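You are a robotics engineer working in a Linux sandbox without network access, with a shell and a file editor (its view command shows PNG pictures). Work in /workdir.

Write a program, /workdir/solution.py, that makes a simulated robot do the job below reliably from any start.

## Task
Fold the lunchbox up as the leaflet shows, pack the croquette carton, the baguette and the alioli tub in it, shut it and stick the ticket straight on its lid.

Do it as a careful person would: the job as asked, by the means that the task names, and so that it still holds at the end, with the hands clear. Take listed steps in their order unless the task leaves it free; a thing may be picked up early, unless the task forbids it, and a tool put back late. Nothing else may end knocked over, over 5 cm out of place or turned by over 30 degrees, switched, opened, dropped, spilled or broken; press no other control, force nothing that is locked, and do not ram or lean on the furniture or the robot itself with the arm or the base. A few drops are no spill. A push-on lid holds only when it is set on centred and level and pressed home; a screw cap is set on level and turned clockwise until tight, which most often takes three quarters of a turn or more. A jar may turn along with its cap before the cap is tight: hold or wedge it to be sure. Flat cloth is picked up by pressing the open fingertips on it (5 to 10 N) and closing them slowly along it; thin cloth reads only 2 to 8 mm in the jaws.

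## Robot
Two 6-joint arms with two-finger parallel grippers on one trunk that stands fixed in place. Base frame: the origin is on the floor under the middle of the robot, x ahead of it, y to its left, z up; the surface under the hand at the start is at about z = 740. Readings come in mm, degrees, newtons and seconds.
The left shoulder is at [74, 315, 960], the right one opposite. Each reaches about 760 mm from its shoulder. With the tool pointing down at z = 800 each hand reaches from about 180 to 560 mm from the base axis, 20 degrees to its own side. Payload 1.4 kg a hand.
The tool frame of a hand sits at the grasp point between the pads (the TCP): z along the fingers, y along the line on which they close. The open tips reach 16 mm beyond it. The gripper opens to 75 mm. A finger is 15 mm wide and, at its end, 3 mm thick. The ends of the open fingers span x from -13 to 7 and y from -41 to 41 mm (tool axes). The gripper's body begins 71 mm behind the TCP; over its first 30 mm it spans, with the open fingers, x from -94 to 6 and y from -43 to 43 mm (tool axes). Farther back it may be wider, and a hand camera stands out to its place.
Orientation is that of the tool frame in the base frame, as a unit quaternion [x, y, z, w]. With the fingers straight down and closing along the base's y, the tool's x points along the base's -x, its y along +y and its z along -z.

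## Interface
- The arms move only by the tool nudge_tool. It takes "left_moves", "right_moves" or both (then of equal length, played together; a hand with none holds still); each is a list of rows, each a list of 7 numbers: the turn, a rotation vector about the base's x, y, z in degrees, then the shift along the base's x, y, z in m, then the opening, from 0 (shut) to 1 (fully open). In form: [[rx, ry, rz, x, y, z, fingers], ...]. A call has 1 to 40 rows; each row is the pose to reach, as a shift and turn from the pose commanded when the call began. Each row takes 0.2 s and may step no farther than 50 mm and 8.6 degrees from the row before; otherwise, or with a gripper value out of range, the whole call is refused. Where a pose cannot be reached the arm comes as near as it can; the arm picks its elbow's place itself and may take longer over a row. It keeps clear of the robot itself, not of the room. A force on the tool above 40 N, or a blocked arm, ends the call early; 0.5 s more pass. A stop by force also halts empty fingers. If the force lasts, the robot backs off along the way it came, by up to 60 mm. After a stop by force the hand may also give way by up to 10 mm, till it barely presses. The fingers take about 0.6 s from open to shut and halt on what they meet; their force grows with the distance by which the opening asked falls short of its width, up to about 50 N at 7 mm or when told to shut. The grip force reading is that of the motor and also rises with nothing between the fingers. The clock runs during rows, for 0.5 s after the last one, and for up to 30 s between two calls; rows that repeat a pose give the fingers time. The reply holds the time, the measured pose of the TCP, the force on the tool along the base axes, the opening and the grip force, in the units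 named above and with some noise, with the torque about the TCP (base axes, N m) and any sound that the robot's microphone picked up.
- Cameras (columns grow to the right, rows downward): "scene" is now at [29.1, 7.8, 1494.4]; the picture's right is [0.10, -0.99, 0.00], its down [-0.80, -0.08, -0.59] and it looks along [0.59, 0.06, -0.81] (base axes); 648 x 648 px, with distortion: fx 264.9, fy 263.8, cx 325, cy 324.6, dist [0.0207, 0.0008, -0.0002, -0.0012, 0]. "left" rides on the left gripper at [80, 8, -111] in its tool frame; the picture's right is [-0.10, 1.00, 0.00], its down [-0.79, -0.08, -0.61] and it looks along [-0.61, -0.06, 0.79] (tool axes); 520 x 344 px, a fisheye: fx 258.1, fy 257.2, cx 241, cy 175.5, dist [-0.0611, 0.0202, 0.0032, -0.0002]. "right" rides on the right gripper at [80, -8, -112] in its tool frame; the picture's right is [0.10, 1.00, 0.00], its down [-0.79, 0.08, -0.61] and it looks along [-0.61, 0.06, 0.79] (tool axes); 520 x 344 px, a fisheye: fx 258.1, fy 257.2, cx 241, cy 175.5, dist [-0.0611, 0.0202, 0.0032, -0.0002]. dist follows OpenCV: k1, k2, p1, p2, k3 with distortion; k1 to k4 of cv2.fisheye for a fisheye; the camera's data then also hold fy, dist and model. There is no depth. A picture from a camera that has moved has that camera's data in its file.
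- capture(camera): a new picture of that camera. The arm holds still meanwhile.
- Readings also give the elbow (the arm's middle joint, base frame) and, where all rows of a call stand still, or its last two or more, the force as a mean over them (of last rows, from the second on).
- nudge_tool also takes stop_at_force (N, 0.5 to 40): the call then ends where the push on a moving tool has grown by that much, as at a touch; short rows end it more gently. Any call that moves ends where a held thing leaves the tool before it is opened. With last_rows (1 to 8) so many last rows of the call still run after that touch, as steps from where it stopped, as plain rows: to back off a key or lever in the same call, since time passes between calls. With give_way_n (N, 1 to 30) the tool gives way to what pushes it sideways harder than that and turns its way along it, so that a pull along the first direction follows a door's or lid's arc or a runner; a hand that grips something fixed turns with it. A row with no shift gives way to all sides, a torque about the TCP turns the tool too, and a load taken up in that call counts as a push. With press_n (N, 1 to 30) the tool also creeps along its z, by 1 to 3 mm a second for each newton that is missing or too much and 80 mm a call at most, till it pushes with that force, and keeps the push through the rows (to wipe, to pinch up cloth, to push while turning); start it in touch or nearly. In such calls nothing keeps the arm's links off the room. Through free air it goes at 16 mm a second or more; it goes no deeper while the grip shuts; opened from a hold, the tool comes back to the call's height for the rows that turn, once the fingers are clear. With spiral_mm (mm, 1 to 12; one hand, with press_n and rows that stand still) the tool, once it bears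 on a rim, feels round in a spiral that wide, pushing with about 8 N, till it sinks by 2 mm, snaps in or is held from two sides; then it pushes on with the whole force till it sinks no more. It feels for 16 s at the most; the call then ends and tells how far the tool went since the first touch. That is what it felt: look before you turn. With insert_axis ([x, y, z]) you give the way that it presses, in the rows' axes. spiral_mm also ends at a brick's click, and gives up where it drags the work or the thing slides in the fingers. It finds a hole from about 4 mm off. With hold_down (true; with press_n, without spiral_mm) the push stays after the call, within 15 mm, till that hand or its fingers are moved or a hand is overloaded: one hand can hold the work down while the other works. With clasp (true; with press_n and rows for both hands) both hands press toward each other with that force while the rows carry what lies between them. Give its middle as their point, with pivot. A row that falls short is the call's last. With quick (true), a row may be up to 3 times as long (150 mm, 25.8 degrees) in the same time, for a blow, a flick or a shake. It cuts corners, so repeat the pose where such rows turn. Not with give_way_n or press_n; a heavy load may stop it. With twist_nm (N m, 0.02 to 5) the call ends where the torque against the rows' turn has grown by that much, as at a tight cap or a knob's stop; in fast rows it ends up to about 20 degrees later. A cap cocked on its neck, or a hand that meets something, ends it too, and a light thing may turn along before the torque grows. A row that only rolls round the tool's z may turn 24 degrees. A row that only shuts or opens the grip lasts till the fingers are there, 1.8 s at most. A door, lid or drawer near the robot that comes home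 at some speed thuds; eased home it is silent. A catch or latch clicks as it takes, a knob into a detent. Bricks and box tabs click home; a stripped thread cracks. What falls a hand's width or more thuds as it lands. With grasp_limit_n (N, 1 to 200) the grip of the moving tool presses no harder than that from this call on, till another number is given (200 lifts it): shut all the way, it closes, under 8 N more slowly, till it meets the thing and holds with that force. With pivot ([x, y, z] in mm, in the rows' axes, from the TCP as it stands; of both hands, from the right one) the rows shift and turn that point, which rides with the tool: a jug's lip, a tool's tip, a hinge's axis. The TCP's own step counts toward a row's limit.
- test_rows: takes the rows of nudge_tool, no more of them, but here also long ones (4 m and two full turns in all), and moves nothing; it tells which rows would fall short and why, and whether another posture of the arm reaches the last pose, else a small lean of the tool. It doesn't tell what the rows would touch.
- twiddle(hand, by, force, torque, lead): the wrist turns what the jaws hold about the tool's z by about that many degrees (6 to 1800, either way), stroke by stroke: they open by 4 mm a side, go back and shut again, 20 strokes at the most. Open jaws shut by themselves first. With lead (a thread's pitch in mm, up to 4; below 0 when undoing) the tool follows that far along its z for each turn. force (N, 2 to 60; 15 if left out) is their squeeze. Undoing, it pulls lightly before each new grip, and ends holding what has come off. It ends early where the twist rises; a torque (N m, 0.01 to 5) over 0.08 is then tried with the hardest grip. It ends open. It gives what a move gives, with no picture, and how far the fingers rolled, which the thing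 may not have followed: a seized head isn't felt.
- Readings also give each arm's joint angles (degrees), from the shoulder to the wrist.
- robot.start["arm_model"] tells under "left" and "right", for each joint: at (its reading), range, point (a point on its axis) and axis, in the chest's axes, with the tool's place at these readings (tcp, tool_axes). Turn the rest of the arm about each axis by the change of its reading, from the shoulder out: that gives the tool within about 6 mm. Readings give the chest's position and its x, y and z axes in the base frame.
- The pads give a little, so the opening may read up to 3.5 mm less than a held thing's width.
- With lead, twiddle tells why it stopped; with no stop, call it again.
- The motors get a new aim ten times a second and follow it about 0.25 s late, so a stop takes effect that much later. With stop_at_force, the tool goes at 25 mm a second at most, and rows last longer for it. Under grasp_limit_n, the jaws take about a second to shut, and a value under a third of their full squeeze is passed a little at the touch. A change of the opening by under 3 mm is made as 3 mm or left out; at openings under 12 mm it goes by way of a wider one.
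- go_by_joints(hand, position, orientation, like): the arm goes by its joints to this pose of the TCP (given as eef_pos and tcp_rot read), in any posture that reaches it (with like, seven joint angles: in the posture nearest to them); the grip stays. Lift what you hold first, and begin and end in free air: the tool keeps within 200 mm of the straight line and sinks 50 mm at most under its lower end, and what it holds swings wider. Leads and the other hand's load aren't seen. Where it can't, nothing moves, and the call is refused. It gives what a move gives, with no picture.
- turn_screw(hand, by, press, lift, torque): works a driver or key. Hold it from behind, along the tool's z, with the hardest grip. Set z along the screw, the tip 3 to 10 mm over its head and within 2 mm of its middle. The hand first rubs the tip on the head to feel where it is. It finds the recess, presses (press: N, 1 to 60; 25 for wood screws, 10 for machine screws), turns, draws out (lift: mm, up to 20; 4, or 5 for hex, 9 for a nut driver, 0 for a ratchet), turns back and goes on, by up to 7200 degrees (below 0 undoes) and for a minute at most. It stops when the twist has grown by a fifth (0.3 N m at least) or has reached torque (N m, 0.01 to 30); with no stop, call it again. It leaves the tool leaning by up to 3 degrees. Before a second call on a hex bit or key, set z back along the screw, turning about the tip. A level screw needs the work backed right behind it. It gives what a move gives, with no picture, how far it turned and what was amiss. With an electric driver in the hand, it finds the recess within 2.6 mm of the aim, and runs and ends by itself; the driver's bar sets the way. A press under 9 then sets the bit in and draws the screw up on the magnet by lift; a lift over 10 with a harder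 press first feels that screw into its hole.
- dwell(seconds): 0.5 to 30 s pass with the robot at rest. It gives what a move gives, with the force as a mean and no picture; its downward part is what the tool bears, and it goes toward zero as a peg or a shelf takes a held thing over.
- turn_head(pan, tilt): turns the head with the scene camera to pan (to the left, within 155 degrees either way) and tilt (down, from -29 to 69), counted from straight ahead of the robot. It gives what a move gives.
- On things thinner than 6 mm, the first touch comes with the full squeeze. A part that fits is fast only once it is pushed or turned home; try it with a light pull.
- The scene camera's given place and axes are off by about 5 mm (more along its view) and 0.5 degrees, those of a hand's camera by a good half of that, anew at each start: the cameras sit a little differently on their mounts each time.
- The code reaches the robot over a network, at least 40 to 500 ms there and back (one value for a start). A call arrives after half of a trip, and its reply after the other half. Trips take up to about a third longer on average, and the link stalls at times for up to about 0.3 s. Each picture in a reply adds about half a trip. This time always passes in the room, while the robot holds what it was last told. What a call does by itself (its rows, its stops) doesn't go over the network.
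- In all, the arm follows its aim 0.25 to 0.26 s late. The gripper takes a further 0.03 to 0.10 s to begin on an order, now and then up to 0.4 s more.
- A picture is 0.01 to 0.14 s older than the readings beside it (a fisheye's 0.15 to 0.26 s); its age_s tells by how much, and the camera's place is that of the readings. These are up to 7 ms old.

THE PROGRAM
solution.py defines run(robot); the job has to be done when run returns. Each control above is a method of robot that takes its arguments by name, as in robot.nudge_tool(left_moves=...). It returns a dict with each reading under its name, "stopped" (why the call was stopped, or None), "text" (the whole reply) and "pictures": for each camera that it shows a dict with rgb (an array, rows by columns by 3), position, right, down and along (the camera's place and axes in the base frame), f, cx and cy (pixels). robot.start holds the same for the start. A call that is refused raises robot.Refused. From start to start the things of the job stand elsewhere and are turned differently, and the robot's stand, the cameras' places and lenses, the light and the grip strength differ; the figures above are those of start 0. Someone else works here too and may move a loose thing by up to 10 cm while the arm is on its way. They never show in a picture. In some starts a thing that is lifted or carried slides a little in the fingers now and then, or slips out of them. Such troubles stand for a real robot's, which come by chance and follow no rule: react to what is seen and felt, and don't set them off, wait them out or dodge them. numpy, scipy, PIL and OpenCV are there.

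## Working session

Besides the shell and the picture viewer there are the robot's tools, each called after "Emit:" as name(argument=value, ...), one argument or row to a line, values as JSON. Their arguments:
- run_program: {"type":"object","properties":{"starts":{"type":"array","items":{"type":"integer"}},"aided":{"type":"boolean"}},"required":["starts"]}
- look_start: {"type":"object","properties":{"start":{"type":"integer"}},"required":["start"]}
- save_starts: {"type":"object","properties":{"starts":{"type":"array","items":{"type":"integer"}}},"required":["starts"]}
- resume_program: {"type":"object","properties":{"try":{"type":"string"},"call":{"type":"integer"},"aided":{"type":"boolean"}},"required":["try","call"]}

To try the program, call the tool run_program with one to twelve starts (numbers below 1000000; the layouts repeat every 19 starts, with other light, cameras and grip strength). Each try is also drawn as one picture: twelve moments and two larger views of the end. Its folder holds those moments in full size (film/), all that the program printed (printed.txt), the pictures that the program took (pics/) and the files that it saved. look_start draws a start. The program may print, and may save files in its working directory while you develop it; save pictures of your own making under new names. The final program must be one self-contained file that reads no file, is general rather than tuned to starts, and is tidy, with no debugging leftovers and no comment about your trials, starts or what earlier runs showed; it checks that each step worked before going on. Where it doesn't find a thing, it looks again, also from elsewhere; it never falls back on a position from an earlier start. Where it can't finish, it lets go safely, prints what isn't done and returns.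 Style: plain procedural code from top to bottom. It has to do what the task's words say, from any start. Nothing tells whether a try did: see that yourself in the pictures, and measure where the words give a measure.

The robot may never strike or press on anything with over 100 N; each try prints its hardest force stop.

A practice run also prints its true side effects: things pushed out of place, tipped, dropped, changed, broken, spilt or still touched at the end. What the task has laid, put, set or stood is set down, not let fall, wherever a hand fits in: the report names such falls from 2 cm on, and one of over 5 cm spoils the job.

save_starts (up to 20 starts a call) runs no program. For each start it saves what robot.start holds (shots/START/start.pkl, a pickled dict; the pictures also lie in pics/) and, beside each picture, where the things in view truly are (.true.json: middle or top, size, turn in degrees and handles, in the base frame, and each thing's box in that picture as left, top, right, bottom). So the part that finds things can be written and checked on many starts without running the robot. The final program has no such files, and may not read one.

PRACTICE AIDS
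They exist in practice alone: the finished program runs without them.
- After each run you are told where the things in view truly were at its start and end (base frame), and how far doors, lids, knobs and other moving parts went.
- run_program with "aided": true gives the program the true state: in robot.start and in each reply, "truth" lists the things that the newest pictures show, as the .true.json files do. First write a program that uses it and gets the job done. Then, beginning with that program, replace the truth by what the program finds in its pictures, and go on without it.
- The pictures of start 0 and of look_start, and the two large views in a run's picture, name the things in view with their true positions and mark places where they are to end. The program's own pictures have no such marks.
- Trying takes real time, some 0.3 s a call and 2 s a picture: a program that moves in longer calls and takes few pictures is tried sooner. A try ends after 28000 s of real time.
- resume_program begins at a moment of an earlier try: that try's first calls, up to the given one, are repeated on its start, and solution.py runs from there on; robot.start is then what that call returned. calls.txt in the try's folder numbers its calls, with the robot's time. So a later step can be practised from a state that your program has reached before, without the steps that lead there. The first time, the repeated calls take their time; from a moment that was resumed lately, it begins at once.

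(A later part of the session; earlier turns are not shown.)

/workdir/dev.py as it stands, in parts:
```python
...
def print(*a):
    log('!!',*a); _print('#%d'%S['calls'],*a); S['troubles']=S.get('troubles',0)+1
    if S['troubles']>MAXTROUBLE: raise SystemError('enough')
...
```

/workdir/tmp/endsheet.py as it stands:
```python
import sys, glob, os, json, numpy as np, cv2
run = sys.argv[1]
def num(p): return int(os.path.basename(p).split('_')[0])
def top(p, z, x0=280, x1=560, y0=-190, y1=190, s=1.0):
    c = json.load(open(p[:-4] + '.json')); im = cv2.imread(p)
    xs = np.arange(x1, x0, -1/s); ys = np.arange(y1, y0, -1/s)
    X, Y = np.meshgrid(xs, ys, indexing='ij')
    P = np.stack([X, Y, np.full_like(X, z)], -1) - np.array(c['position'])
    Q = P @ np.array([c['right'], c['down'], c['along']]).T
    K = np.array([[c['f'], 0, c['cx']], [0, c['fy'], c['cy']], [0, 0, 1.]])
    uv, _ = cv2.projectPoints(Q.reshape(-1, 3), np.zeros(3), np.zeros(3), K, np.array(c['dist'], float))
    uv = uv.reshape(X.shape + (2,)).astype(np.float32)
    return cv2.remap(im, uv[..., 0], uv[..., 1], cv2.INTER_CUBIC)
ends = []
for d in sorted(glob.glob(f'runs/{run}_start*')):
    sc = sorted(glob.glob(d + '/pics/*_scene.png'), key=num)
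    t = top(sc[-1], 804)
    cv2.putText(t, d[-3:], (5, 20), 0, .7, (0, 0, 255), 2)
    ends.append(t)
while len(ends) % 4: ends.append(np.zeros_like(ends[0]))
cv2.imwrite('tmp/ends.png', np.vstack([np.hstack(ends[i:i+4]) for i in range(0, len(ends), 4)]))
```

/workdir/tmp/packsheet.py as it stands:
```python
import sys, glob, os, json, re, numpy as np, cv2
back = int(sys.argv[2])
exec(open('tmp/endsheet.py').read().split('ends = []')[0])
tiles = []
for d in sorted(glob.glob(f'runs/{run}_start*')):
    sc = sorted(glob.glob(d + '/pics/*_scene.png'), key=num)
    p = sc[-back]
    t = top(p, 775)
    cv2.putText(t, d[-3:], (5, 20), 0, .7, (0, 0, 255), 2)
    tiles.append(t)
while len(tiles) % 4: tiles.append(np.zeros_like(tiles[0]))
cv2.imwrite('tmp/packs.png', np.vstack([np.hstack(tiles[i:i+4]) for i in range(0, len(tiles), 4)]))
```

View /workdir/tmp/ends.png

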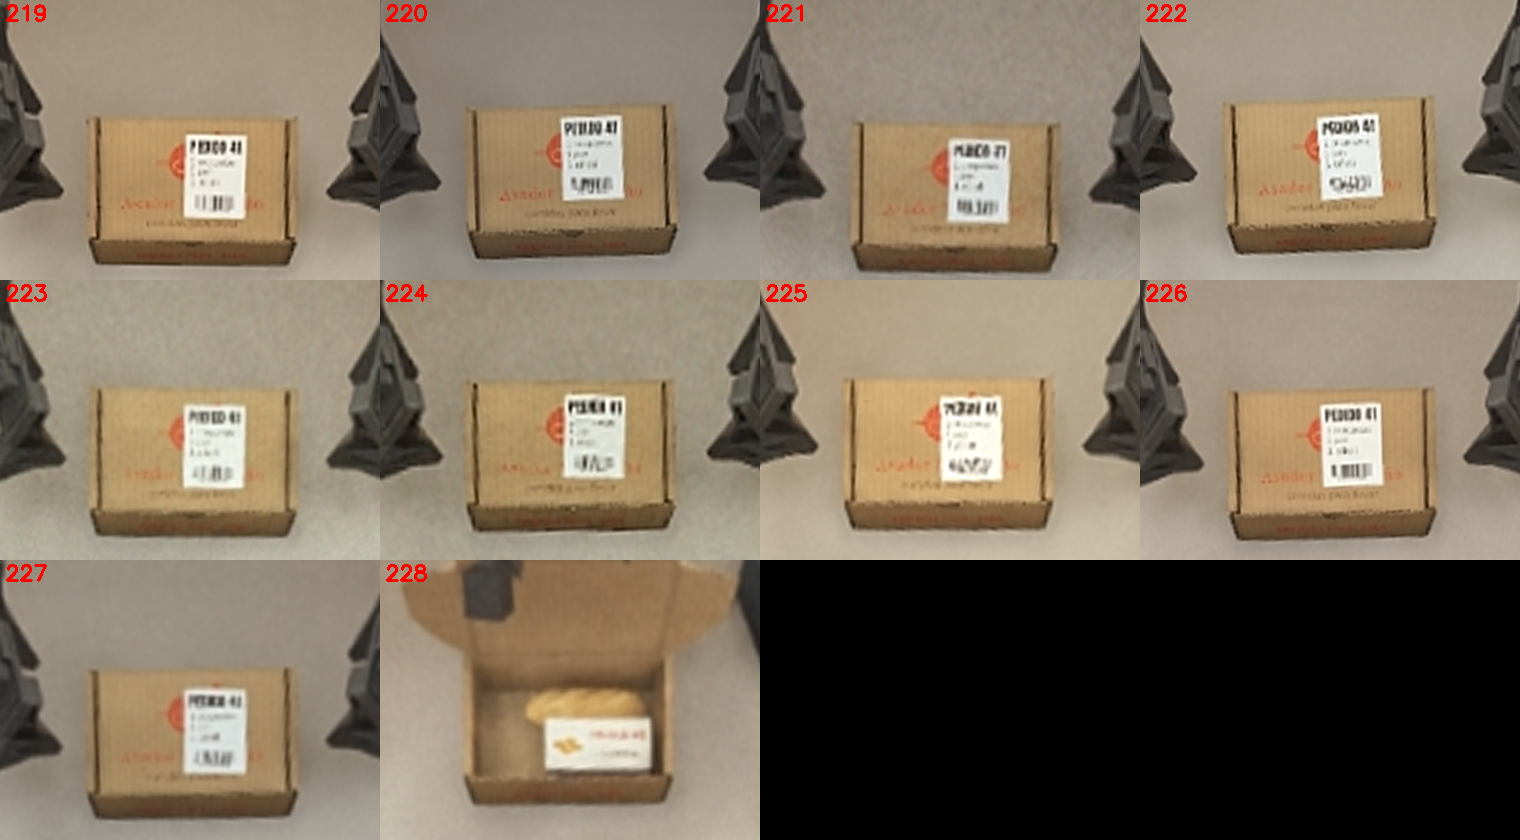

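Emit:
run_program(
  starts=[229,231,233,235,237,239,241,244,246,247],
  aided=false,
)

```text
start 229: the program ran to its end; ended at 1275 s after 997 calls; force stops 0; side effects: none; picture: runs/114_start229/film.png
truly, at the start (base frame, mm): lunchbox middle [303.0, 20.0, 741.0], turned -99.0 degrees; croquette carton middle [639.0, 238.0, 756.0], turned -94.0 degrees; lunchbox inside top [307.0, 20.0, 743.0], turned -99.0 degrees; baguette middle [487.0, 228.0, 755.0], turned -50.0 degrees; alioli tub middle [265.0, 286.0, 762.0], turned 88.0 degrees; ticket middle [371.0, -409.0, 815.0], turned -100.0 degrees; lunchbox left inner wall middle [334.0, 222.0, 741.0], turned to 0.0 degrees (shut 90.0, open 0.0); lunchbox left wall top middle [329.0, 188.0, 741.0], turned to 0.0 degrees (shut 90.0, open 0.0); lunchbox left outer wall middle [323.0, 154.0, 741.0], turned to 0.0 degrees (shut 90.0, open 0.0); lunchbox right outer wall middle [282.0, -113.0, 741.0], turned to 0.0 degrees (shut 90.0, open 0.0); lunchbox right front ear middle [193.0, -91.0, 741.0], turned to -0.0 degrees (shut 90.0, open 0.0); lunchbox front wall middle [211.0, 35.0, 741.0], turned to 0.0 degrees (shut 90.0, open 0.0); lunchbox right wall top middle [277.0, -147.0, 741.0], turned to 0.0 degrees (shut 90.0, open 0.0); lunchbox left front ear middle [232.0, 160.0, 741.0], turned to -0.0 degrees (shut 90.0, open 0.0); lunchbox left back ear middle [413.0, 132.0, 741.0], turned to 0.0 degrees (shut 90.0, open 0.0); lunchbox right back ear middle [374.0, -119.0, 741.0], turned to 0.0 degrees (shut 90.0, open 0.0)
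truly, at the end (base frame, mm): ticket middle [395.0, -26.0, 804.0], turned -88.0 degrees; label feeder middle [414.0, -417.0, 777.0], turned -100.0 degrees; lunchbox right wall top middle [398.0, -102.0, 805.0], turned to 90.2 degrees (shut 90.0, open 0.0); lunchbox left wall top middle [395.0, 99.0, 804.0], turned to 90.7 degrees (shut 90.0, open 0.0); lunchbox right outer wall middle [398.0, -105.0, 773.0], turned to 89.6 degrees (shut 90.0, open 0.0); lunchbox left outer wall middle [395.0, 102.0, 773.0], turned to 89.6 degrees (shut 90.0, open 0.0); lunchbox right inner wall middle [398.0, -98.0, 773.0], turned to 89.1 degrees (shut 90.0, open 0.0); lunchbox left inner wall middle [395.0, 95.0, 773.0], turned to 88.7 degrees (shut 90.0, open 0.0); lunchbox left lid wing middle [395.0, 91.0, 779.0], turned to 89.0 degrees (shut 90.0, open 0.0)
truly, parts that move: lunchbox left inner wall turns from 90 (shut) to 0 (open) degrees: 0 at the start, -0.1 to 108.8 on the way, 88.7 at the end; lunchbox left wall top turns from 90 (shut) to 0 (open) degrees: 0 at the start, 0 to 98.3 on the way, 90.7 at the end; lunchbox left outer wall turns from 90 (shut) to 0 (open) degrees: 0 at the start, 0 to 90.4 on the way, 89.6 at the end; lunchbox right outer wall turns from 90 (shut) to 0 (open) degrees: 0 at the start, 0 to 90.4 on the way, 89.6 at the end; lunchbox right front ear turns from 90 (shut) to 0 (open) degrees: -0 at the start, -9.9 to 172 on the way, 89.5 at the end; lunchbox front wall turns from 90 (shut) to 0 (open) degrees: 0 at the start, 0 to 125.8 on the way, 89.3 at the end; lunchbox right wall top turns from 90 (shut) to 0 (open) degrees: 0 at the start, 0 to 98.7 on the way, 90.2 at the end; lunchbox left front ear turns from 90 (shut) to 0 (open) degrees: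 -0 at the start, -0 to 172 on the way, 89.5 at the end
make room: the baguette has moved
pack the baguette: something slipped out of the fingers

start 231: the program ran to its end; ended at 1244 s after 849 calls; force stops 0; side effects: none; picture: runs/114_start231/film.png
truly, at the start (base frame, mm): lunchbox middle [347.0, 22.0, 741.0], turned -98.0 degrees; croquette carton middle [558.0, 348.0, 756.0], turned -30.0 degrees; lunchbox inside top [351.0, 22.0, 743.0], turned -98.0 degrees; baguette middle [303.0, 404.0, 755.0], turned -124.0 degrees; alioli tub middle [431.0, 369.0, 762.0], turned 38.0 degrees; ticket middle [405.0, -327.0, 815.0], turned -75.0 degrees; lunchbox right front ear middle [238.0, -91.0, 741.0], turned to -0.0 degrees (shut 90.0, open 0.0); lunchbox front wall middle [255.0, 35.0, 741.0], turned to 0.0 degrees (shut 90.0, open 0.0); lunchbox right outer wall middle [328.0, -111.0, 741.0], turned to 0.0 degrees (shut 90.0, open 0.0); lunchbox right wall top middle [323.0, -146.0, 741.0], turned to 0.0 degrees (shut 90.0, open 0.0); lunchbox left inner wall middle [375.0, 225.0, 741.0], turned to 0.0 degrees (shut 90.0, open 0.0); lunchbox right inner wall middle [319.0, -180.0, 741.0], turned to 0.0 degrees (shut 90.0, open 0.0); lunchbox left wall top middle [370.0, 191.0, 741.0], turned to 0.0 degrees (shut 90.0, open 0.0); lunchbox right back ear middle [420.0, -116.0, 741.0], turned to 0.0 degrees (shut 90.0, open 0.0); lunchbox back wall middle [439.0, 10.0, 741.0], turned to -0.0 degrees (shut 90.0, open 0.0); lunchbox left outer wall middle [365.0, 156.0, 741.0], turned to 0.0 degrees (shut 90.0, open 0.0)
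truly, at the end (base frame, mm): ticket middle [407.0, -20.0, 804.0], turned -92.0 degrees; label feeder middle [446.0, -316.0, 777.0], turned -75.0 degrees; lunchbox left wall top middle [407.0, 103.0, 804.0], turned to 93.6 degrees (shut 90.0, open 0.0); lunchbox left outer wall middle [407.0, 107.0, 773.0], turned to 89.6 degrees (shut 90.0, open 0.0); lunchbox right wall top middle [405.0, -97.0, 804.0], turned to 93.2 degrees (shut 90.0, open 0.0); lunchbox left inner wall middle [407.0, 100.0, 773.0], turned to 85.7 degrees (shut 90.0, open 0.0); lunchbox left lid wing middle [407.0, 96.0, 779.0], turned to 89.0 degrees (shut 90.0, open 0.0); lunchbox right outer wall middle [405.0, -100.0, 773.0], turned to 89.6 degrees (shut 90.0, open 0.0); lunchbox right inner wall middle [405.0, -93.0, 773.0], turned to 86.1 degrees (shut 90.0, open 0.0); lunchbox right lid wing middle [405.0, -89.0, 779.0], turned to 89.0 degrees (shut 90.0, open 0.0)
truly, parts that move: lunchbox right front ear turns from 90 (shut) to 0 (open) degrees: -0 at the start, -9.7 to 172 on the way, 89.5 at the end; lunchbox front wall turns from 90 (shut) to 0 (open) degrees: 0 at the start, 0 to 117.8 on the way, 89.3 at the end; lunchbox right outer wall turns from 90 (shut) to 0 (open) degrees: 0 at the start, 0 to 90.4 on the way, 89.6 at the end; lunchbox right wall top turns from 90 (shut) to 0 (open) degrees: 0 at the start, 0 to 98.2 on the way, 93.2 at the end; lunchbox left inner wall turns from 90 (shut) to 0 (open) degrees: 0 at the start, 0 to 111.2 on the way, 85.7 at the end; lunchbox right inner wall turns from 90 (shut) to 0 (open) degrees: 0 at the start, 0 to 111 on the way, 86.1 at the end; lunchbox left wall top turns from 90 (shut) to 0 (open) degrees: 0 at the start,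 0 to 99.5 on the way, 93.6 at the end; lunchbox right back ear turns from 90 (shut) to 0 (open) degrees: 0 at the start, 0 to 172 on the way, 89.6 at the end

start 233: the program ran to its end; ended at 1513 s after 950 calls; force stops 0; side effects: none; picture: runs/114_start233/film.png
truly, at the start (base frame, mm): lunchbox middle [352.0, 15.0, 741.0], turned -94.0 degrees; croquette carton middle [649.0, 224.0, 756.0], turned -86.0 degrees; lunchbox inside top [356.0, 14.0, 743.0], turned -94.0 degrees; baguette middle [661.0, 353.0, 755.0], turned 151.0 degrees; alioli tub middle [465.0, 390.0, 762.0], turned 42.0 degrees; ticket middle [598.0, -298.0, 815.0], turned -98.0 degrees; lunchbox left inner wall middle [365.0, 218.0, 741.0], turned to 0.0 degrees (shut 90.0, open 0.0); lunchbox left wall top middle [363.0, 184.0, 741.0], turned to 0.0 degrees (shut 90.0, open 0.0); lunchbox left outer wall middle [361.0, 149.0, 741.0], turned to 0.0 degrees (shut 90.0, open 0.0); lunchbox left front ear middle [269.0, 148.0, 741.0], turned to -0.0 degrees (shut 90.0, open 0.0); lunchbox right front ear middle [252.0, -107.0, 741.0], turned to -0.0 degrees (shut 90.0, open 0.0); lunchbox front wall middle [260.0, 21.0, 741.0], turned to 0.0 degrees (shut 90.0, open 0.0); lunchbox left back ear middle [452.0, 136.0, 741.0], turned to 0.0 degrees (shut 90.0, open 0.0); lunchbox right outer wall middle [343.0, -120.0, 741.0], turned to 0.0 degrees (shut 90.0, open 0.0); lunchbox right wall top middle [341.0, -155.0, 741.0], turned to 0.0 degrees (shut 90.0, open 0.0); lunchbox right inner wall middle [339.0, -189.0, 741.0], turned to 0.0 degrees (shut 90.0, open 0.0)
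truly, at the end (base frame, mm): ticket middle [395.0, -17.0, 805.0], turned -88.0 degrees; lunchbox left wall top middle [386.0, 107.0, 804.0], turned to 92.3 degrees (shut 90.0, open 0.0); lunchbox right wall top middle [392.0, -93.0, 804.0], turned to 93.3 degrees (shut 90.0, open 0.0); lunchbox left outer wall middle [386.0, 111.0, 773.0], turned to 89.6 degrees (shut 90.0, open 0.0); lunchbox left inner wall middle [386.0, 104.0, 773.0], turned to 87.0 degrees (shut 90.0, open 0.0); lunchbox left lid wing middle [387.0, 100.0, 779.0], turned to 89.0 degrees (shut 90.0, open 0.0); lunchbox right outer wall middle [392.0, -96.0, 773.0], turned to 89.6 degrees (shut 90.0, open 0.0); lunchbox right inner wall middle [392.0, -89.0, 773.0], turned to 86.1 degrees (shut 90.0, open 0.0); lunchbox right lid wing middle [392.0, -85.0, 779.0], turned to 89.0 degrees (shut 90.0, open 0.0)
truly, parts that move: lunchbox left inner wall turns from 90 (shut) to 0 (open) degrees: 0 at the start, 0 to 109.7 on the way, 87 at the end; lunchbox left wall top turns from 90 (shut) to 0 (open) degrees: 0 at the start, 0 to 98.7 on the way, 92.3 at the end; lunchbox left outer wall turns from 90 (shut) to 0 (open) degrees: 0 at the start, 0 to 90.4 on the way, 89.6 at the end; lunchbox left front ear turns from 90 (shut) to 0 (open) degrees: -0 at the start, -0 to 167.9 on the way, 89.5 at the end; lunchbox right front ear turns from 90 (shut) to 0 (open) degrees: -0 at the start, -7.1 to 172 on the way, 89.5 at the end; lunchbox front wall turns from 90 (shut) to 0 (open) degrees: 0 at the start, 0 to 123.9 on the way, 89.4 at the end; lunchbox left back ear turns from 90 (shut) to 0 (open) degrees: 0 at the start, 0 to 172 on the way, 89.6 at the end; lunchbox right outer wall turns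 from 90 (shut) to 0 (open) degrees: 0 at the start, 0 to 90.4 on the way, 89.6 at the end
pack the croquette carton: the croquette carton has moved

start 235: the program ran to its end; ended at 1379 s after 855 calls; force stops 0; side effects: none; picture: runs/114_start235/film.png
truly, at the start (base frame, mm): lunchbox middle [400.0, -27.0, 741.0], turned -106.0 degrees; croquette carton middle [625.0, 211.0, 756.0], turned 168.0 degrees; lunchbox inside top [404.0, -28.0, 743.0], turned -106.0 degrees; baguette middle [545.0, 323.0, 755.0], turned 168.0 degrees; alioli tub middle [486.0, 490.0, 762.0], turned -43.0 degrees; ticket middle [486.0, -320.0, 815.0], turned -81.0 degrees; lunchbox left front ear middle [347.0, 121.0, 741.0], turned to -0.0 degrees (shut 90.0, open 0.0); lunchbox right inner wall middle [344.0, -223.0, 741.0], turned to 0.0 degrees (shut 90.0, open 0.0); lunchbox left inner wall middle [456.0, 170.0, 741.0], turned to 0.0 degrees (shut 90.0, open 0.0); lunchbox left wall top middle [447.0, 137.0, 741.0], turned to 0.0 degrees (shut 90.0, open 0.0); lunchbox right wall top middle [354.0, -190.0, 741.0], turned to 0.0 degrees (shut 90.0, open 0.0); label feeder middle [528.0, -314.0, 777.0], turned -81.0 degrees; lunchbox left outer wall middle [437.0, 103.0, 741.0], turned to 0.0 degrees (shut 90.0, open 0.0); lunchbox right outer wall middle [363.0, -157.0, 741.0], turned to 0.0 degrees (shut 90.0, open 0.0); lunchbox front wall middle [311.0, -1.0, 741.0], turned to 0.0 degrees (shut 90.0, open 0.0); lunchbox right front ear middle [277.0, -124.0, 741.0], turned to -0.0 degrees (shut 90.0, open 0.0)
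truly, at the end (base frame, mm): ticket middle [388.0, -19.0, 804.0], turned -92.0 degrees; label feeder middle [528.0, -314.0, 777.0], turned -81.0 degrees; lunchbox left wall top middle [387.0, 103.0, 804.0], turned to 93.6 degrees (shut 90.0, open 0.0); lunchbox right wall top middle [384.0, -97.0, 805.0], turned to 89.8 degrees (shut 90.0, open 0.0); lunchbox left outer wall middle [387.0, 107.0, 773.0], turned to 89.6 degrees (shut 90.0, open 0.0); lunchbox right outer wall middle [384.0, -100.0, 773.0], turned to 89.6 degrees (shut 90.0, open 0.0); lunchbox left inner wall middle [387.0, 100.0, 773.0], turned to 85.7 degrees (shut 90.0, open 0.0); lunchbox left lid wing middle [387.0, 96.0, 779.0], turned to 89.0 degrees (shut 90.0, open 0.0); lunchbox right inner wall middle [384.0, -93.0, 774.0], turned to 89.6 degrees (shut 90.0, open 0.0)
truly, parts that move: lunchbox left front ear turns from 90 (shut) to 0 (open) degrees: -0 at the start, -0 to 172 on the way, 89.5 at the end; lunchbox right inner wall turns from 90 (shut) to 0 (open) degrees: 0 at the start, -0.1 to 107.5 on the way, 89.6 at the end; lunchbox left inner wall turns from 90 (shut) to 0 (open) degrees: 0 at the start, 0 to 109.7 on the way, 85.7 at the end; lunchbox left wall top turns from 90 (shut) to 0 (open) degrees: 0 at the start, 0 to 99.6 on the way, 93.6 at the end; lunchbox right wall top turns from 90 (shut) to 0 (open) degrees: 0 at the start, 0 to 99.7 on the way, 89.8 at the end; lunchbox left outer wall turns from 90 (shut) to 0 (open) degrees: 0 at the start, 0 to 90.4 on the way, 89.6 at the end; lunchbox right outer wall turns from 90 (shut) to 0 (open) degrees: 0 at the start, 0 to 90.4 on the way, 89.6 at the end; lunchbox front wall turns from 90 (shut) to 0 (open) degrees: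 0 at the start, 0 to 128.5 on the way, 89.4 at the end

start 237: the program ran to its end; ended at 1259 s after 967 calls; force stops 1, the hardest at 40 N; side effects: none; picture: runs/114_start237/film.png
truly, at the start (base frame, mm): lunchbox middle [322.0, -8.0, 741.0], turned -73.0 degrees; croquette carton middle [490.0, 334.0, 756.0], turned -24.0 degrees; lunchbox inside top [326.0, -7.0, 743.0], turned -73.0 degrees; baguette middle [498.0, 515.0, 755.0], turned 124.0 degrees; alioli tub middle [621.0, 377.0, 762.0], turned -119.0 degrees; ticket middle [533.0, -311.0, 815.0], turned -74.0 degrees; lunchbox left inner wall middle [263.0, 187.0, 741.0], turned to 0.0 degrees (shut 90.0, open 0.0); lunchbox left wall top middle [273.0, 154.0, 741.0], turned to 0.0 degrees (shut 90.0, open 0.0); lunchbox left back ear middle [373.0, 140.0, 741.0], turned to 0.0 degrees (shut 90.0, open 0.0); lunchbox left outer wall middle [283.0, 121.0, 741.0], turned to 0.0 degrees (shut 90.0, open 0.0); lunchbox front wall middle [234.0, -35.0, 741.0], turned to 0.0 degrees (shut 90.0, open 0.0); lunchbox right front ear middle [272.0, -157.0, 741.0], turned to -0.0 degrees (shut 90.0, open 0.0); lunchbox left lid wing middle [466.0, 156.0, 741.0], turned to 0.0 degrees (shut 90.0, open 0.0); lunchbox right outer wall middle [362.0, -138.0, 741.0], turned to 0.0 degrees (shut 90.0, open 0.0); lunchbox left front ear middle [197.0, 87.0, 741.0], turned to -0.0 degrees (shut 90.0, open 0.0); lunchbox back wall middle [411.0, 19.0, 741.0], turned to -0.0 degrees (shut 90.0, open 0.0)
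truly, at the end (base frame, mm): ticket middle [391.0, -32.0, 804.0], turned -91.0 degrees; lunchbox right wall top middle [391.0, -113.0, 804.0], turned to 90.9 degrees (shut 90.0, open 0.0); lunchbox left wall top middle [385.0, 88.0, 805.0], turned to 90.3 degrees (shut 90.0, open 0.0); lunchbox right outer wall middle [391.0, -116.0, 773.0], turned to 89.6 degrees (shut 90.0, open 0.0); lunchbox right inner wall middle [391.0, -109.0, 773.0], turned to 88.4 degrees (shut 90.0, open 0.0); lunchbox right lid wing middle [391.0, -105.0, 779.0], turned to 89.1 degrees (shut 90.0, open 0.0); label feeder middle [574.0, -298.0, 777.0], turned -74.0 degrees; lunchbox left outer wall middle [385.0, 91.0, 773.0], turned to 89.6 degrees (shut 90.0, open 0.0); lunchbox left inner wall middle [385.0, 84.0, 773.0], turned to 89.0 degrees (shut 90.0, open 0.0); lunchbox left lid wing middle [385.0, 80.0, 779.0], turned to 89.1 degrees (shut 90.0, open 0.0)
truly, parts that move: lunchbox left inner wall turns from 90 (shut) to 0 (open) degrees: 0 at the start, 0 to 101.5 on the way, 89 at the end; lunchbox left wall top turns from 90 (shut) to 0 (open) degrees: 0 at the start, 0 to 98.7 on the way, 90.3 at the end; lunchbox left back ear turns from 90 (shut) to 0 (open) degrees: 0 at the start, 0 to 172 on the way, 89.6 at the end; lunchbox left outer wall turns from 90 (shut) to 0 (open) degrees: 0 at the start, 0 to 90.4 on the way, 89.6 at the end; lunchbox front wall turns from 90 (shut) to 0 (open) degrees: 0 at the start, 0 to 120.9 on the way, 89.3 at the end; lunchbox right front ear turns from 90 (shut) to 0 (open) degrees: -0 at the start, -8.7 to 172 on the way, 89.5 at the end; lunchbox left lid wing turns from 90 (shut) to 0 (open) degrees: 0 at the start, -1.3 to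 156.4 on the way, 89.1 at the end; lunchbox right outer wall turns from 90 (shut) to 0 (open) degrees: 0 at the start, 0 to 90.4 on the way, 89.6 at the end
pack the alioli tub: something slipped out of the fingers
pack the alioli tub: the alioli tub has moved

start 239: the program ran to its end; ended at 1428 s after 1072 calls; force stops 0; side effects: none; picture: runs/114_start239/film.png
truly, at the start (base frame, mm): lunchbox middle [245.0, -22.0, 741.0], turned -99.0 degrees; croquette carton middle [585.0, 176.0, 756.0], turned -87.0 degrees; lunchbox inside top [249.0, -22.0, 743.0], turned -99.0 degrees; baguette middle [432.0, 222.0, 755.0], turned -143.0 degrees; alioli tub middle [680.0, 321.0, 762.0], turned -172.0 degrees; ticket middle [513.0, -351.0, 815.0], turned -51.0 degrees; lunchbox left inner wall middle [276.0, 180.0, 741.0], turned to 0.0 degrees (shut 90.0, open 0.0); lunchbox back wall middle [337.0, -36.0, 741.0], turned to -0.0 degrees (shut 90.0, open 0.0); lunchbox left wall top middle [271.0, 146.0, 741.0], turned to 0.0 degrees (shut 90.0, open 0.0); lunchbox right outer wall middle [225.0, -155.0, 741.0], turned to 0.0 degrees (shut 90.0, open 0.0); lunchbox right back ear middle [317.0, -162.0, 741.0], turned to 0.0 degrees (shut 90.0, open 0.0); lunchbox left back ear middle [355.0, 90.0, 741.0], turned to 0.0 degrees (shut 90.0, open 0.0); lunchbox left outer wall middle [266.0, 112.0, 741.0], turned to 0.0 degrees (shut 90.0, open 0.0); lunchbox front wall middle [154.0, -8.0, 741.0], turned to 0.0 degrees (shut 90.0, open 0.0); lunchbox right wall top middle [220.0, -190.0, 741.0], turned to 0.0 degrees (shut 90.0, open 0.0); lunchbox right front ear middle [135.0, -134.0, 741.0], turned to -0.0 degrees (shut 90.0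, open 0.0)
truly, at the end (base frame, mm): ticket middle [403.0, -37.0, 804.0], turned -89.0 degrees; label feeder middle [546.0, -324.0, 777.0], turned -51.0 degrees; lunchbox left wall top middle [393.0, 85.0, 805.0], turned to 89.8 degrees (shut 90.0, open 0.0); lunchbox right wall top middle [399.0, -115.0, 804.0], turned to 90.8 degrees (shut 90.0, open 0.0); lunchbox left outer wall middle [393.0, 88.0, 773.0], turned to 89.6 degrees (shut 90.0, open 0.0); lunchbox right outer wall middle [399.0, -119.0, 773.0], turned to 89.6 degrees (shut 90.0, open 0.0); lunchbox left inner wall middle [393.0, 81.0, 774.0], turned to 89.6 degrees (shut 90.0, open 0.0); lunchbox right inner wall middle [399.0, -111.0, 773.0], turned to 88.6 degrees (shut 90.0, open 0.0)
truly, parts that move: lunchbox left inner wall turns from 90 (shut) to 0 (open) degrees: 0 at the start, 0 to 110 on the way, 89.6 at the end; lunchbox back wall turns from 90 (shut) to 0 (open) degrees: -0 at the start, -0 to 91.2 on the way, 91.1 at the end; lunchbox left wall top turns from 90 (shut) to 0 (open) degrees: 0 at the start, 0 to 98.5 on the way, 89.8 at the end; lunchbox right outer wall turns from 90 (shut) to 0 (open) degrees: 0 at the start, 0 to 90.4 on the way, 89.6 at the end; lunchbox right back ear turns from 90 (shut) to 0 (open) degrees: 0 at the start, 0 to 172 on the way, 89.5 at the end; lunchbox left back ear turns from 90 (shut) to 0 (open) degrees: 0 at the start, 0 to 172 on the way, 89.6 at the end; lunchbox left outer wall turns from 90 (shut) to 0 (open) degrees: 0 at the start, 0 to 90.4 on the way, 89.6 at the end; lunchbox front wall turns from 90 (shut) to 0 (open) degrees: 0 at the start, 0 to 124.1 on the way, 89.3 at the end
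make room: something slipped out of the fingers
make room: the croquette carton has moved

start 241: the program ran to its end; ended at 1368 s after 969 calls; force stops 0; side effects: none; picture: runs/114_start241/film.png
truly, at the start (base frame, mm): lunchbox middle [439.0, -112.0, 741.0], turned -116.0 degrees; croquette carton middle [623.0, 165.0, 756.0], turned -178.0 degrees; lunchbox inside top [443.0, -114.0, 743.0], turned -116.0 degrees; baguette middle [639.0, 89.0, 755.0], turned 174.0 degrees; alioli tub middle [430.0, 330.0, 762.0], turned 98.0 degrees; ticket middle [528.0, -492.0, 815.0], turned -66.0 degrees; lunchbox right front ear middle [300.0, -185.0, 741.0], turned to -0.0 degrees (shut 90.0, open 0.0); lunchbox front wall middle [356.0, -71.0, 741.0], turned to 0.0 degrees (shut 90.0, open 0.0); lunchbox right outer wall middle [379.0, -233.0, 741.0], turned to 0.0 degrees (shut 90.0, open 0.0); lunchbox right wall top middle [364.0, -264.0, 741.0], turned to 0.0 degrees (shut 90.0, open 0.0); lunchbox right inner wall middle [348.0, -295.0, 741.0], turned to 0.0 degrees (shut 90.0, open 0.0); lunchbox left front ear middle [414.0, 43.0, 741.0], turned to -0.0 degrees (shut 90.0, open 0.0); lunchbox right back ear middle [465.0, -267.0, 741.0], turned to 0.0 degrees (shut 90.0, open 0.0); lunchbox back wall middle [523.0, -154.0, 741.0], turned to -0.0 degrees (shut 90.0, open 0.0); lunchbox left wall top middle [515.0, 40.0, 741.0], turned to 0.0 degrees (shut 90.0, open 0.0); lunchbox left outer wall middle [499.0, 9.0, 741.0], turned to 0.0 degrees (shut 90.0, open 0.0)
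truly, at the end (base frame, mm): ticket middle [403.0, -18.0, 805.0], turned -86.0 degrees; label feeder middle [566.0, -474.0, 777.0], turned -66.0 degrees; lunchbox left wall top middle [395.0, 103.0, 805.0], turned to 90.3 degrees (shut 90.0, open 0.0); lunchbox right wall top middle [401.0, -98.0, 804.0], turned to 90.8 degrees (shut 90.0, open 0.0); lunchbox left outer wall middle [395.0, 106.0, 773.0], turned to 89.6 degrees (shut 90.0, open 0.0); lunchbox left inner wall middle [395.0, 99.0, 773.0], turned to 89.0 degrees (shut 90.0, open 0.0); lunchbox left lid wing middle [396.0, 95.0, 779.0], turned to 89.1 degrees (shut 90.0, open 0.0); lunchbox right outer wall middle [401.0, -101.0, 773.0], turned to 89.6 degrees (shut 90.0, open 0.0); lunchbox right inner wall middle [401.0, -94.0, 773.0], turned to 88.6 degrees (shut 90.0, open 0.0)
truly, parts that move: lunchbox right front ear turns from 90 (shut) to 0 (open) degrees: -0 at the start, -6.6 to 172 on the way, 89.5 at the end; lunchbox front wall turns from 90 (shut) to 0 (open) degrees: 0 at the start, 0 to 121.8 on the way, 89.4 at the end; lunchbox right outer wall turns from 90 (shut) to 0 (open) degrees: 0 at the start, 0 to 90.4 on the way, 89.6 at the end; lunchbox right wall top turns from 90 (shut) to 0 (open) degrees: 0 at the start, 0 to 99.2 on the way, 90.8 at the end; lunchbox right inner wall turns from 90 (shut) to 0 (open) degrees: 0 at the start, 0 to 106.3 on the way, 88.6 at the end; lunchbox left front ear turns from 90 (shut) to 0 (open) degrees: -0 at the start, -0 to 172 on the way, 89.5 at the end; lunchbox right back ear turns from 90 (shut) to 0 (open) degrees: 0 at the start, 0 to 172 on the way, 89.6 at the end; lunchbox back wall turns from 90 (shut) to 0 (open) degrees: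 -0 at the start, -0 to 91.2 on the way, 90.9 at the end

start 244: the program ran to its end; ended at 1395 s after 909 calls; force stops 0; side effects: none; picture: runs/114_start244/film.png
truly, at the start (base frame, mm): lunchbox middle [255.0, -33.0, 741.0], turned -77.0 degrees; croquette carton middle [397.0, 320.0, 756.0], turned -55.0 degrees; lunchbox inside top [259.0, -32.0, 743.0], turned -77.0 degrees; baguette middle [433.0, 203.0, 755.0], turned -6.0 degrees; alioli tub middle [546.0, 368.0, 762.0], turned 117.0 degrees; ticket middle [374.0, -455.0, 815.0], turned -85.0 degrees; lunchbox left back ear middle [315.0, 112.0, 741.0], turned to 0.0 degrees (shut 90.0, open 0.0); lunchbox left lid wing middle [409.0, 121.0, 741.0], turned to 0.0 degrees (shut 90.0, open 0.0); lunchbox left inner wall middle [208.0, 165.0, 741.0], turned to 0.0 degrees (shut 90.0, open 0.0); lunchbox left wall top middle [216.0, 132.0, 741.0], turned to 0.0 degrees (shut 90.0, open 0.0); lunchbox left outer wall middle [224.0, 98.0, 741.0], turned to 0.0 degrees (shut 90.0, open 0.0); lunchbox back wall middle [346.0, -12.0, 741.0], turned to -0.0 degrees (shut 90.0, open 0.0); lunchbox front wall middle [165.0, -55.0, 741.0], turned to 0.0 degrees (shut 90.0, open 0.0); lunchbox right outer wall middle [286.0, -165.0, 741.0], turned to 0.0 degrees (shut 90.0, open 0.0); lunchbox right back ear middle [373.0, -136.0, 741.0], turned to 0.0 degrees (shut 90.0, open 0.0); lunchbox right front ear middle [195.0, -178.0, 741.0], turned to -0.0 degrees (shut 90.0, open 0.0)
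truly, at the end (base frame, mm): ticket middle [398.0, -27.0, 804.0], turned -91.0 degrees; label feeder middle [417.0, -451.0, 777.0], turned -85.0 degrees; lunchbox right wall top middle [395.0, -107.0, 804.0], turned to 90.5 degrees (shut 90.0, open 0.0); lunchbox left wall top middle [395.0, 93.0, 804.0], turned to 93.6 degrees (shut 90.0, open 0.0); lunchbox right outer wall middle [395.0, -110.0, 773.0], turned to 89.6 degrees (shut 90.0, open 0.0); lunchbox right inner wall middle [395.0, -103.0, 773.0], turned to 88.8 degrees (shut 90.0, open 0.0); lunchbox right lid wing middle [395.0, -99.0, 779.0], turned to 89.1 degrees (shut 90.0, open 0.0); lunchbox left outer wall middle [395.0, 97.0, 773.0], turned to 89.6 degrees (shut 90.0, open 0.0); lunchbox left inner wall middle [395.0, 89.0, 773.0], turned to 85.7 degrees (shut 90.0, open 0.0); lunchbox left lid wing middle [396.0, 85.0, 779.0], turned to 89.0 degrees (shut 90.0, open 0.0)
truly, parts that move: lunchbox left back ear turns from 90 (shut) to 0 (open) degrees: 0 at the start, 0 to 172 on the way, 89.6 at the end; lunchbox left lid wing turns from 90 (shut) to 0 (open) degrees: 0 at the start, -0.4 to 153.6 on the way, 89 at the end; lunchbox left inner wall turns from 90 (shut) to 0 (open) degrees: 0 at the start, 0 to 108.8 on the way, 85.7 at the end; lunchbox left wall top turns from 90 (shut) to 0 (open) degrees: 0 at the start, 0 to 98.3 on the way, 93.6 at the end; lunchbox left outer wall turns from 90 (shut) to 0 (open) degrees: 0 at the start, 0 to 90.4 on the way, 89.6 at the end; lunchbox back wall turns from 90 (shut) to 0 (open) degrees: -0 at the start, -0 to 91.2 on the way, 91.1 at the end; lunchbox front wall turns from 90 (shut) to 0 (open) degrees: 0 at the start, 0 to 122.1 on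 the way, 89.3 at the end; lunchbox right outer wall turns from 90 (shut) to 0 (open) degrees: 0 at the start, 0 to 90.4 on the way, 89.6 at the end

start 246: the program ran to its end; ended at 1463 s after 1007 calls; force stops 0; side effects: none; picture: runs/114_start246/film.png
truly, at the start (base frame, mm): lunchbox middle [356.0, -50.0, 741.0], turned -95.0 degrees; croquette carton middle [543.0, 220.0, 756.0], turned -140.0 degrees; lunchbox inside top [360.0, -51.0, 743.0], turned -95.0 degrees; baguette middle [365.0, 292.0, 755.0], turned 95.0 degrees; alioli tub middle [737.0, 324.0, 762.0], turned 120.0 degrees; ticket middle [438.0, -430.0, 815.0], turned -116.0 degrees; lunchbox right front ear middle [254.0, -170.0, 741.0], turned to -0.0 degrees (shut 90.0, open 0.0); lunchbox right outer wall middle [345.0, -185.0, 741.0], turned to 0.0 degrees (shut 90.0, open 0.0); lunchbox front wall middle [264.0, -43.0, 741.0], turned to 0.0 degrees (shut 90.0, open 0.0); lunchbox right wall top middle [342.0, -220.0, 741.0], turned to 0.0 degrees (shut 90.0, open 0.0); lunchbox right inner wall middle [339.0, -254.0, 741.0], turned to 0.0 degrees (shut 90.0, open 0.0); lunchbox right back ear middle [437.0, -185.0, 741.0], turned to 0.0 degrees (shut 90.0, open 0.0); lunchbox back wall middle [449.0, -58.0, 741.0], turned to -0.0 degrees (shut 90.0, open 0.0); lunchbox left front ear middle [276.0, 84.0, 741.0], turned to -0.0 degrees (shut 90.0, open 0.0); lunchbox left outer wall middle [368.0, 84.0, 741.0], turned to 0.0 degrees (shut 90.0, open 0.0); lunchbox right lid wing middle [531.0, -181.0, 741.0], turned to 0.0 degrees (shut 90.0, open 0.0)
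truly, at the end (base frame, mm): ticket middle [399.0, -24.0, 805.0], turned -89.0 degrees; label feeder middle [477.0, -448.0, 777.0], turned -116.0 degrees; lunchbox left wall top middle [393.0, 95.0, 805.0], turned to 90.1 degrees (shut 90.0, open 0.0); lunchbox right wall top middle [399.0, -105.0, 805.0], turned to 89.1 degrees (shut 90.0, open 0.0); lunchbox left outer wall middle [393.0, 99.0, 773.0], turned to 89.6 degrees (shut 90.0, open 0.0); lunchbox right outer wall middle [399.0, -108.0, 773.0], turned to 89.6 degrees (shut 90.0, open 0.0); lunchbox left inner wall middle [393.0, 91.0, 773.0], turned to 89.2 degrees (shut 90.0, open 0.0); lunchbox left lid wing middle [394.0, 87.0, 779.0], turned to 89.1 degrees (shut 90.0, open 0.0); lunchbox right inner wall middle [399.0, -101.0, 774.0], turned to 90.2 degrees (shut 90.0, open 0.0)
truly, parts that move: lunchbox right front ear turns from 90 (shut) to 0 (open) degrees: -0 at the start, -8.2 to 172 on the way, 89.5 at the end; lunchbox right outer wall turns from 90 (shut) to 0 (open) degrees: 0 at the start, 0 to 90.4 on the way, 89.6 at the end; lunchbox front wall turns from 90 (shut) to 0 (open) degrees: 0 at the start, 0 to 125 on the way, 89.3 at the end; lunchbox right wall top turns from 90 (shut) to 0 (open) degrees: 0 at the start, 0 to 98.4 on the way, 89.1 at the end; lunchbox right inner wall turns from 90 (shut) to 0 (open) degrees: 0 at the start, 0 to 107.4 on the way, 90.2 at the end; lunchbox right back ear turns from 90 (shut) to 0 (open) degrees: 0 at the start, 0 to 172 on the way, 89.5 at the end; lunchbox back wall turns from 90 (shut) to 0 (open) degrees: -0 at the start, -0 to 91.2 on the way, 91.1 at the end; lunchbox left front ear turns from 90 (shut) to 0 (open) degrees: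 -0 at the start, -0 to 172 on the way, 89.5 at the end
pack the baguette: the baguette has moved
pack the alioli tub: the alioli tub has moved

start 247: the program ran to its end; ended at 1350 s after 963 calls; force stops 0; side effects: none; picture: runs/114_start247/film.png
truly, at the start (base frame, mm): lunchbox middle [313.0, 19.0, 741.0], turned -72.0 degrees; croquette carton middle [469.0, 294.0, 756.0], turned 56.0 degrees; lunchbox inside top [317.0, 20.0, 743.0], turned -72.0 degrees; baguette middle [677.0, 387.0, 755.0], turned -51.0 degrees; alioli tub middle [497.0, 415.0, 762.0], turned 90.0 degrees; ticket middle [498.0, -266.0, 815.0], turned -70.0 degrees; lunchbox front wall middle [225.0, -10.0, 741.0], turned to 0.0 degrees (shut 90.0, open 0.0); lunchbox left inner wall middle [248.0, 213.0, 741.0], turned to 0.0 degrees (shut 90.0, open 0.0); lunchbox left wall top middle [259.0, 180.0, 741.0], turned to 0.0 degrees (shut 90.0, open 0.0); lunchbox right front ear middle [266.0, -131.0, 741.0], turned to -0.0 degrees (shut 90.0, open 0.0); lunchbox right outer wall middle [356.0, -109.0, 741.0], turned to 0.0 degrees (shut 90.0, open 0.0); lunchbox left outer wall middle [270.0, 147.0, 741.0], turned to 0.0 degrees (shut 90.0, open 0.0); lunchbox left back ear middle [360.0, 169.0, 741.0], turned to 0.0 degrees (shut 90.0, open 0.0); lunchbox right wall top middle [367.0, -142.0, 741.0], turned to 0.0 degrees (shut 90.0, open 0.0); lunchbox back wall middle [401.0, 48.0, 741.0], turned to -0.0 degrees (shut 90.0, open 0.0); lunchbox left front ear middle [186.0, 111.0, 741.0], turned to -0.0 degrees (shut 90.0, open 0.0)
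truly, at the end (base frame, mm): ticket middle [408.0, -11.0, 804.0], turned -88.0 degrees; lunchbox left wall top middle [400.0, 112.0, 805.0], turned to 90.2 degrees (shut 90.0, open 0.0); label feeder middle [539.0, -251.0, 777.0], turned -70.0 degrees; lunchbox left outer wall middle [400.0, 115.0, 773.0], turned to 89.6 degrees (shut 90.0, open 0.0); lunchbox right wall top middle [408.0, -89.0, 804.0], turned to 90.5 degrees (shut 90.0, open 0.0); lunchbox left inner wall middle [401.0, 108.0, 773.0], turned to 89.2 degrees (shut 90.0, open 0.0); lunchbox left lid wing middle [401.0, 104.0, 779.0], turned to 89.1 degrees (shut 90.0, open 0.0); lunchbox right outer wall middle [408.0, -92.0, 773.0], turned to 89.6 degrees (shut 90.0, open 0.0); lunchbox right inner wall middle [408.0, -85.0, 773.0], turned to 88.8 degrees (shut 90.0, open 0.0)
truly, parts that move: lunchbox front wall turns from 90 (shut) to 0 (open) degrees: 0 at the start, 0 to 123 on the way, 89.4 at the end; lunchbox left inner wall turns from 90 (shut) to 0 (open) degrees: 0 at the start, 0 to 109.8 on the way, 89.2 at the end; lunchbox left wall top turns from 90 (shut) to 0 (open) degrees: 0 at the start, 0 to 99.7 on the way, 90.2 at the end; lunchbox right front ear turns from 90 (shut) to 0 (open) degrees: -0 at the start, -5.1 to 172 on the way, 89.5 at the end; lunchbox right outer wall turns from 90 (shut) to 0 (open) degrees: 0 at the start, 0 to 90.4 on the way, 89.6 at the end; lunchbox left outer wall turns from 90 (shut) to 0 (open) degrees: 0 at the start, 0 to 90.4 on the way, 89.6 at the end; lunchbox left back ear turns from 90 (shut) to 0 (open) degrees: 0 at the start, 0 to 172 on the way, 89.6 at the end; lunchbox right wall top turns from 90 (shut) to 0 (open) degrees: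 0 at the start, 0 to 98.3 on the way, 90.5 at the end
```

```bash
cd /workdir; cmp solution.py data/final_114.py && cmp solution.py runs/114_start247/solution.py && echo same; python3 tmp/endsheet.py 114; python3 tmp/packsheet.py 114 13; python3 - <<'EOF'
import numpy as np
d={229:(-88,395,398),231:(-92,407,405),233:(-88,386,392),235:(-92,387,384),237:(-91,385,391),239:(-89,393,399),241:(-86,395,401),244:(-91,395,395),246:(-89,393,399),247:(-88,400,408)}
print({k:round(t+90-float(np.degrees(np.arctan((r-l)/207))),1) for k,(t,l,r) in d.items()})
EOF
grep -n -i "open(\|truth\|probe\|pickle\|imwrite\|imread" solution.py; head -28 solution.py
```

```text
same
{229: 1.2, 231: -1.4, 233: 0.3, 235: -1.2, 237: -2.7, 239: -0.7, 241: 2.3, 244: -1.0, 246: -0.7, 247: -0.2}
"""Folds the lunchbox, packs it, shuts it and sticks the ticket on its lid.

The flat blank first serves to calibrate the cameras and the soft arms. From then on a model of its panels is fitted to the pictures
to tell where it lies and how far each crease is folded. The steps are listed in STEPS at the end; each is checked before the next.
Units: mm, degrees, newtons, and N m for moments.
"""
import re

import cv2
import numpy as np
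from scipy.ndimage import map_coordinates
from scipy.spatial.transform import Rotation

HANDS = ("left", "right")
SIDE = {"left": 1, "right": -1}
OTHER = {"left": "right", "right": "left"}
TABLE = 740.0
UP = np.array([0.0, 0.0, 1.0])
DOWN = np.diag([-1.0, 1.0, -1.0])

# What is known so far: the arms, the cameras, the box with its folds, and the other things.
S = {}


class Trouble(Exception):
    """A step did not go as it should."""
```

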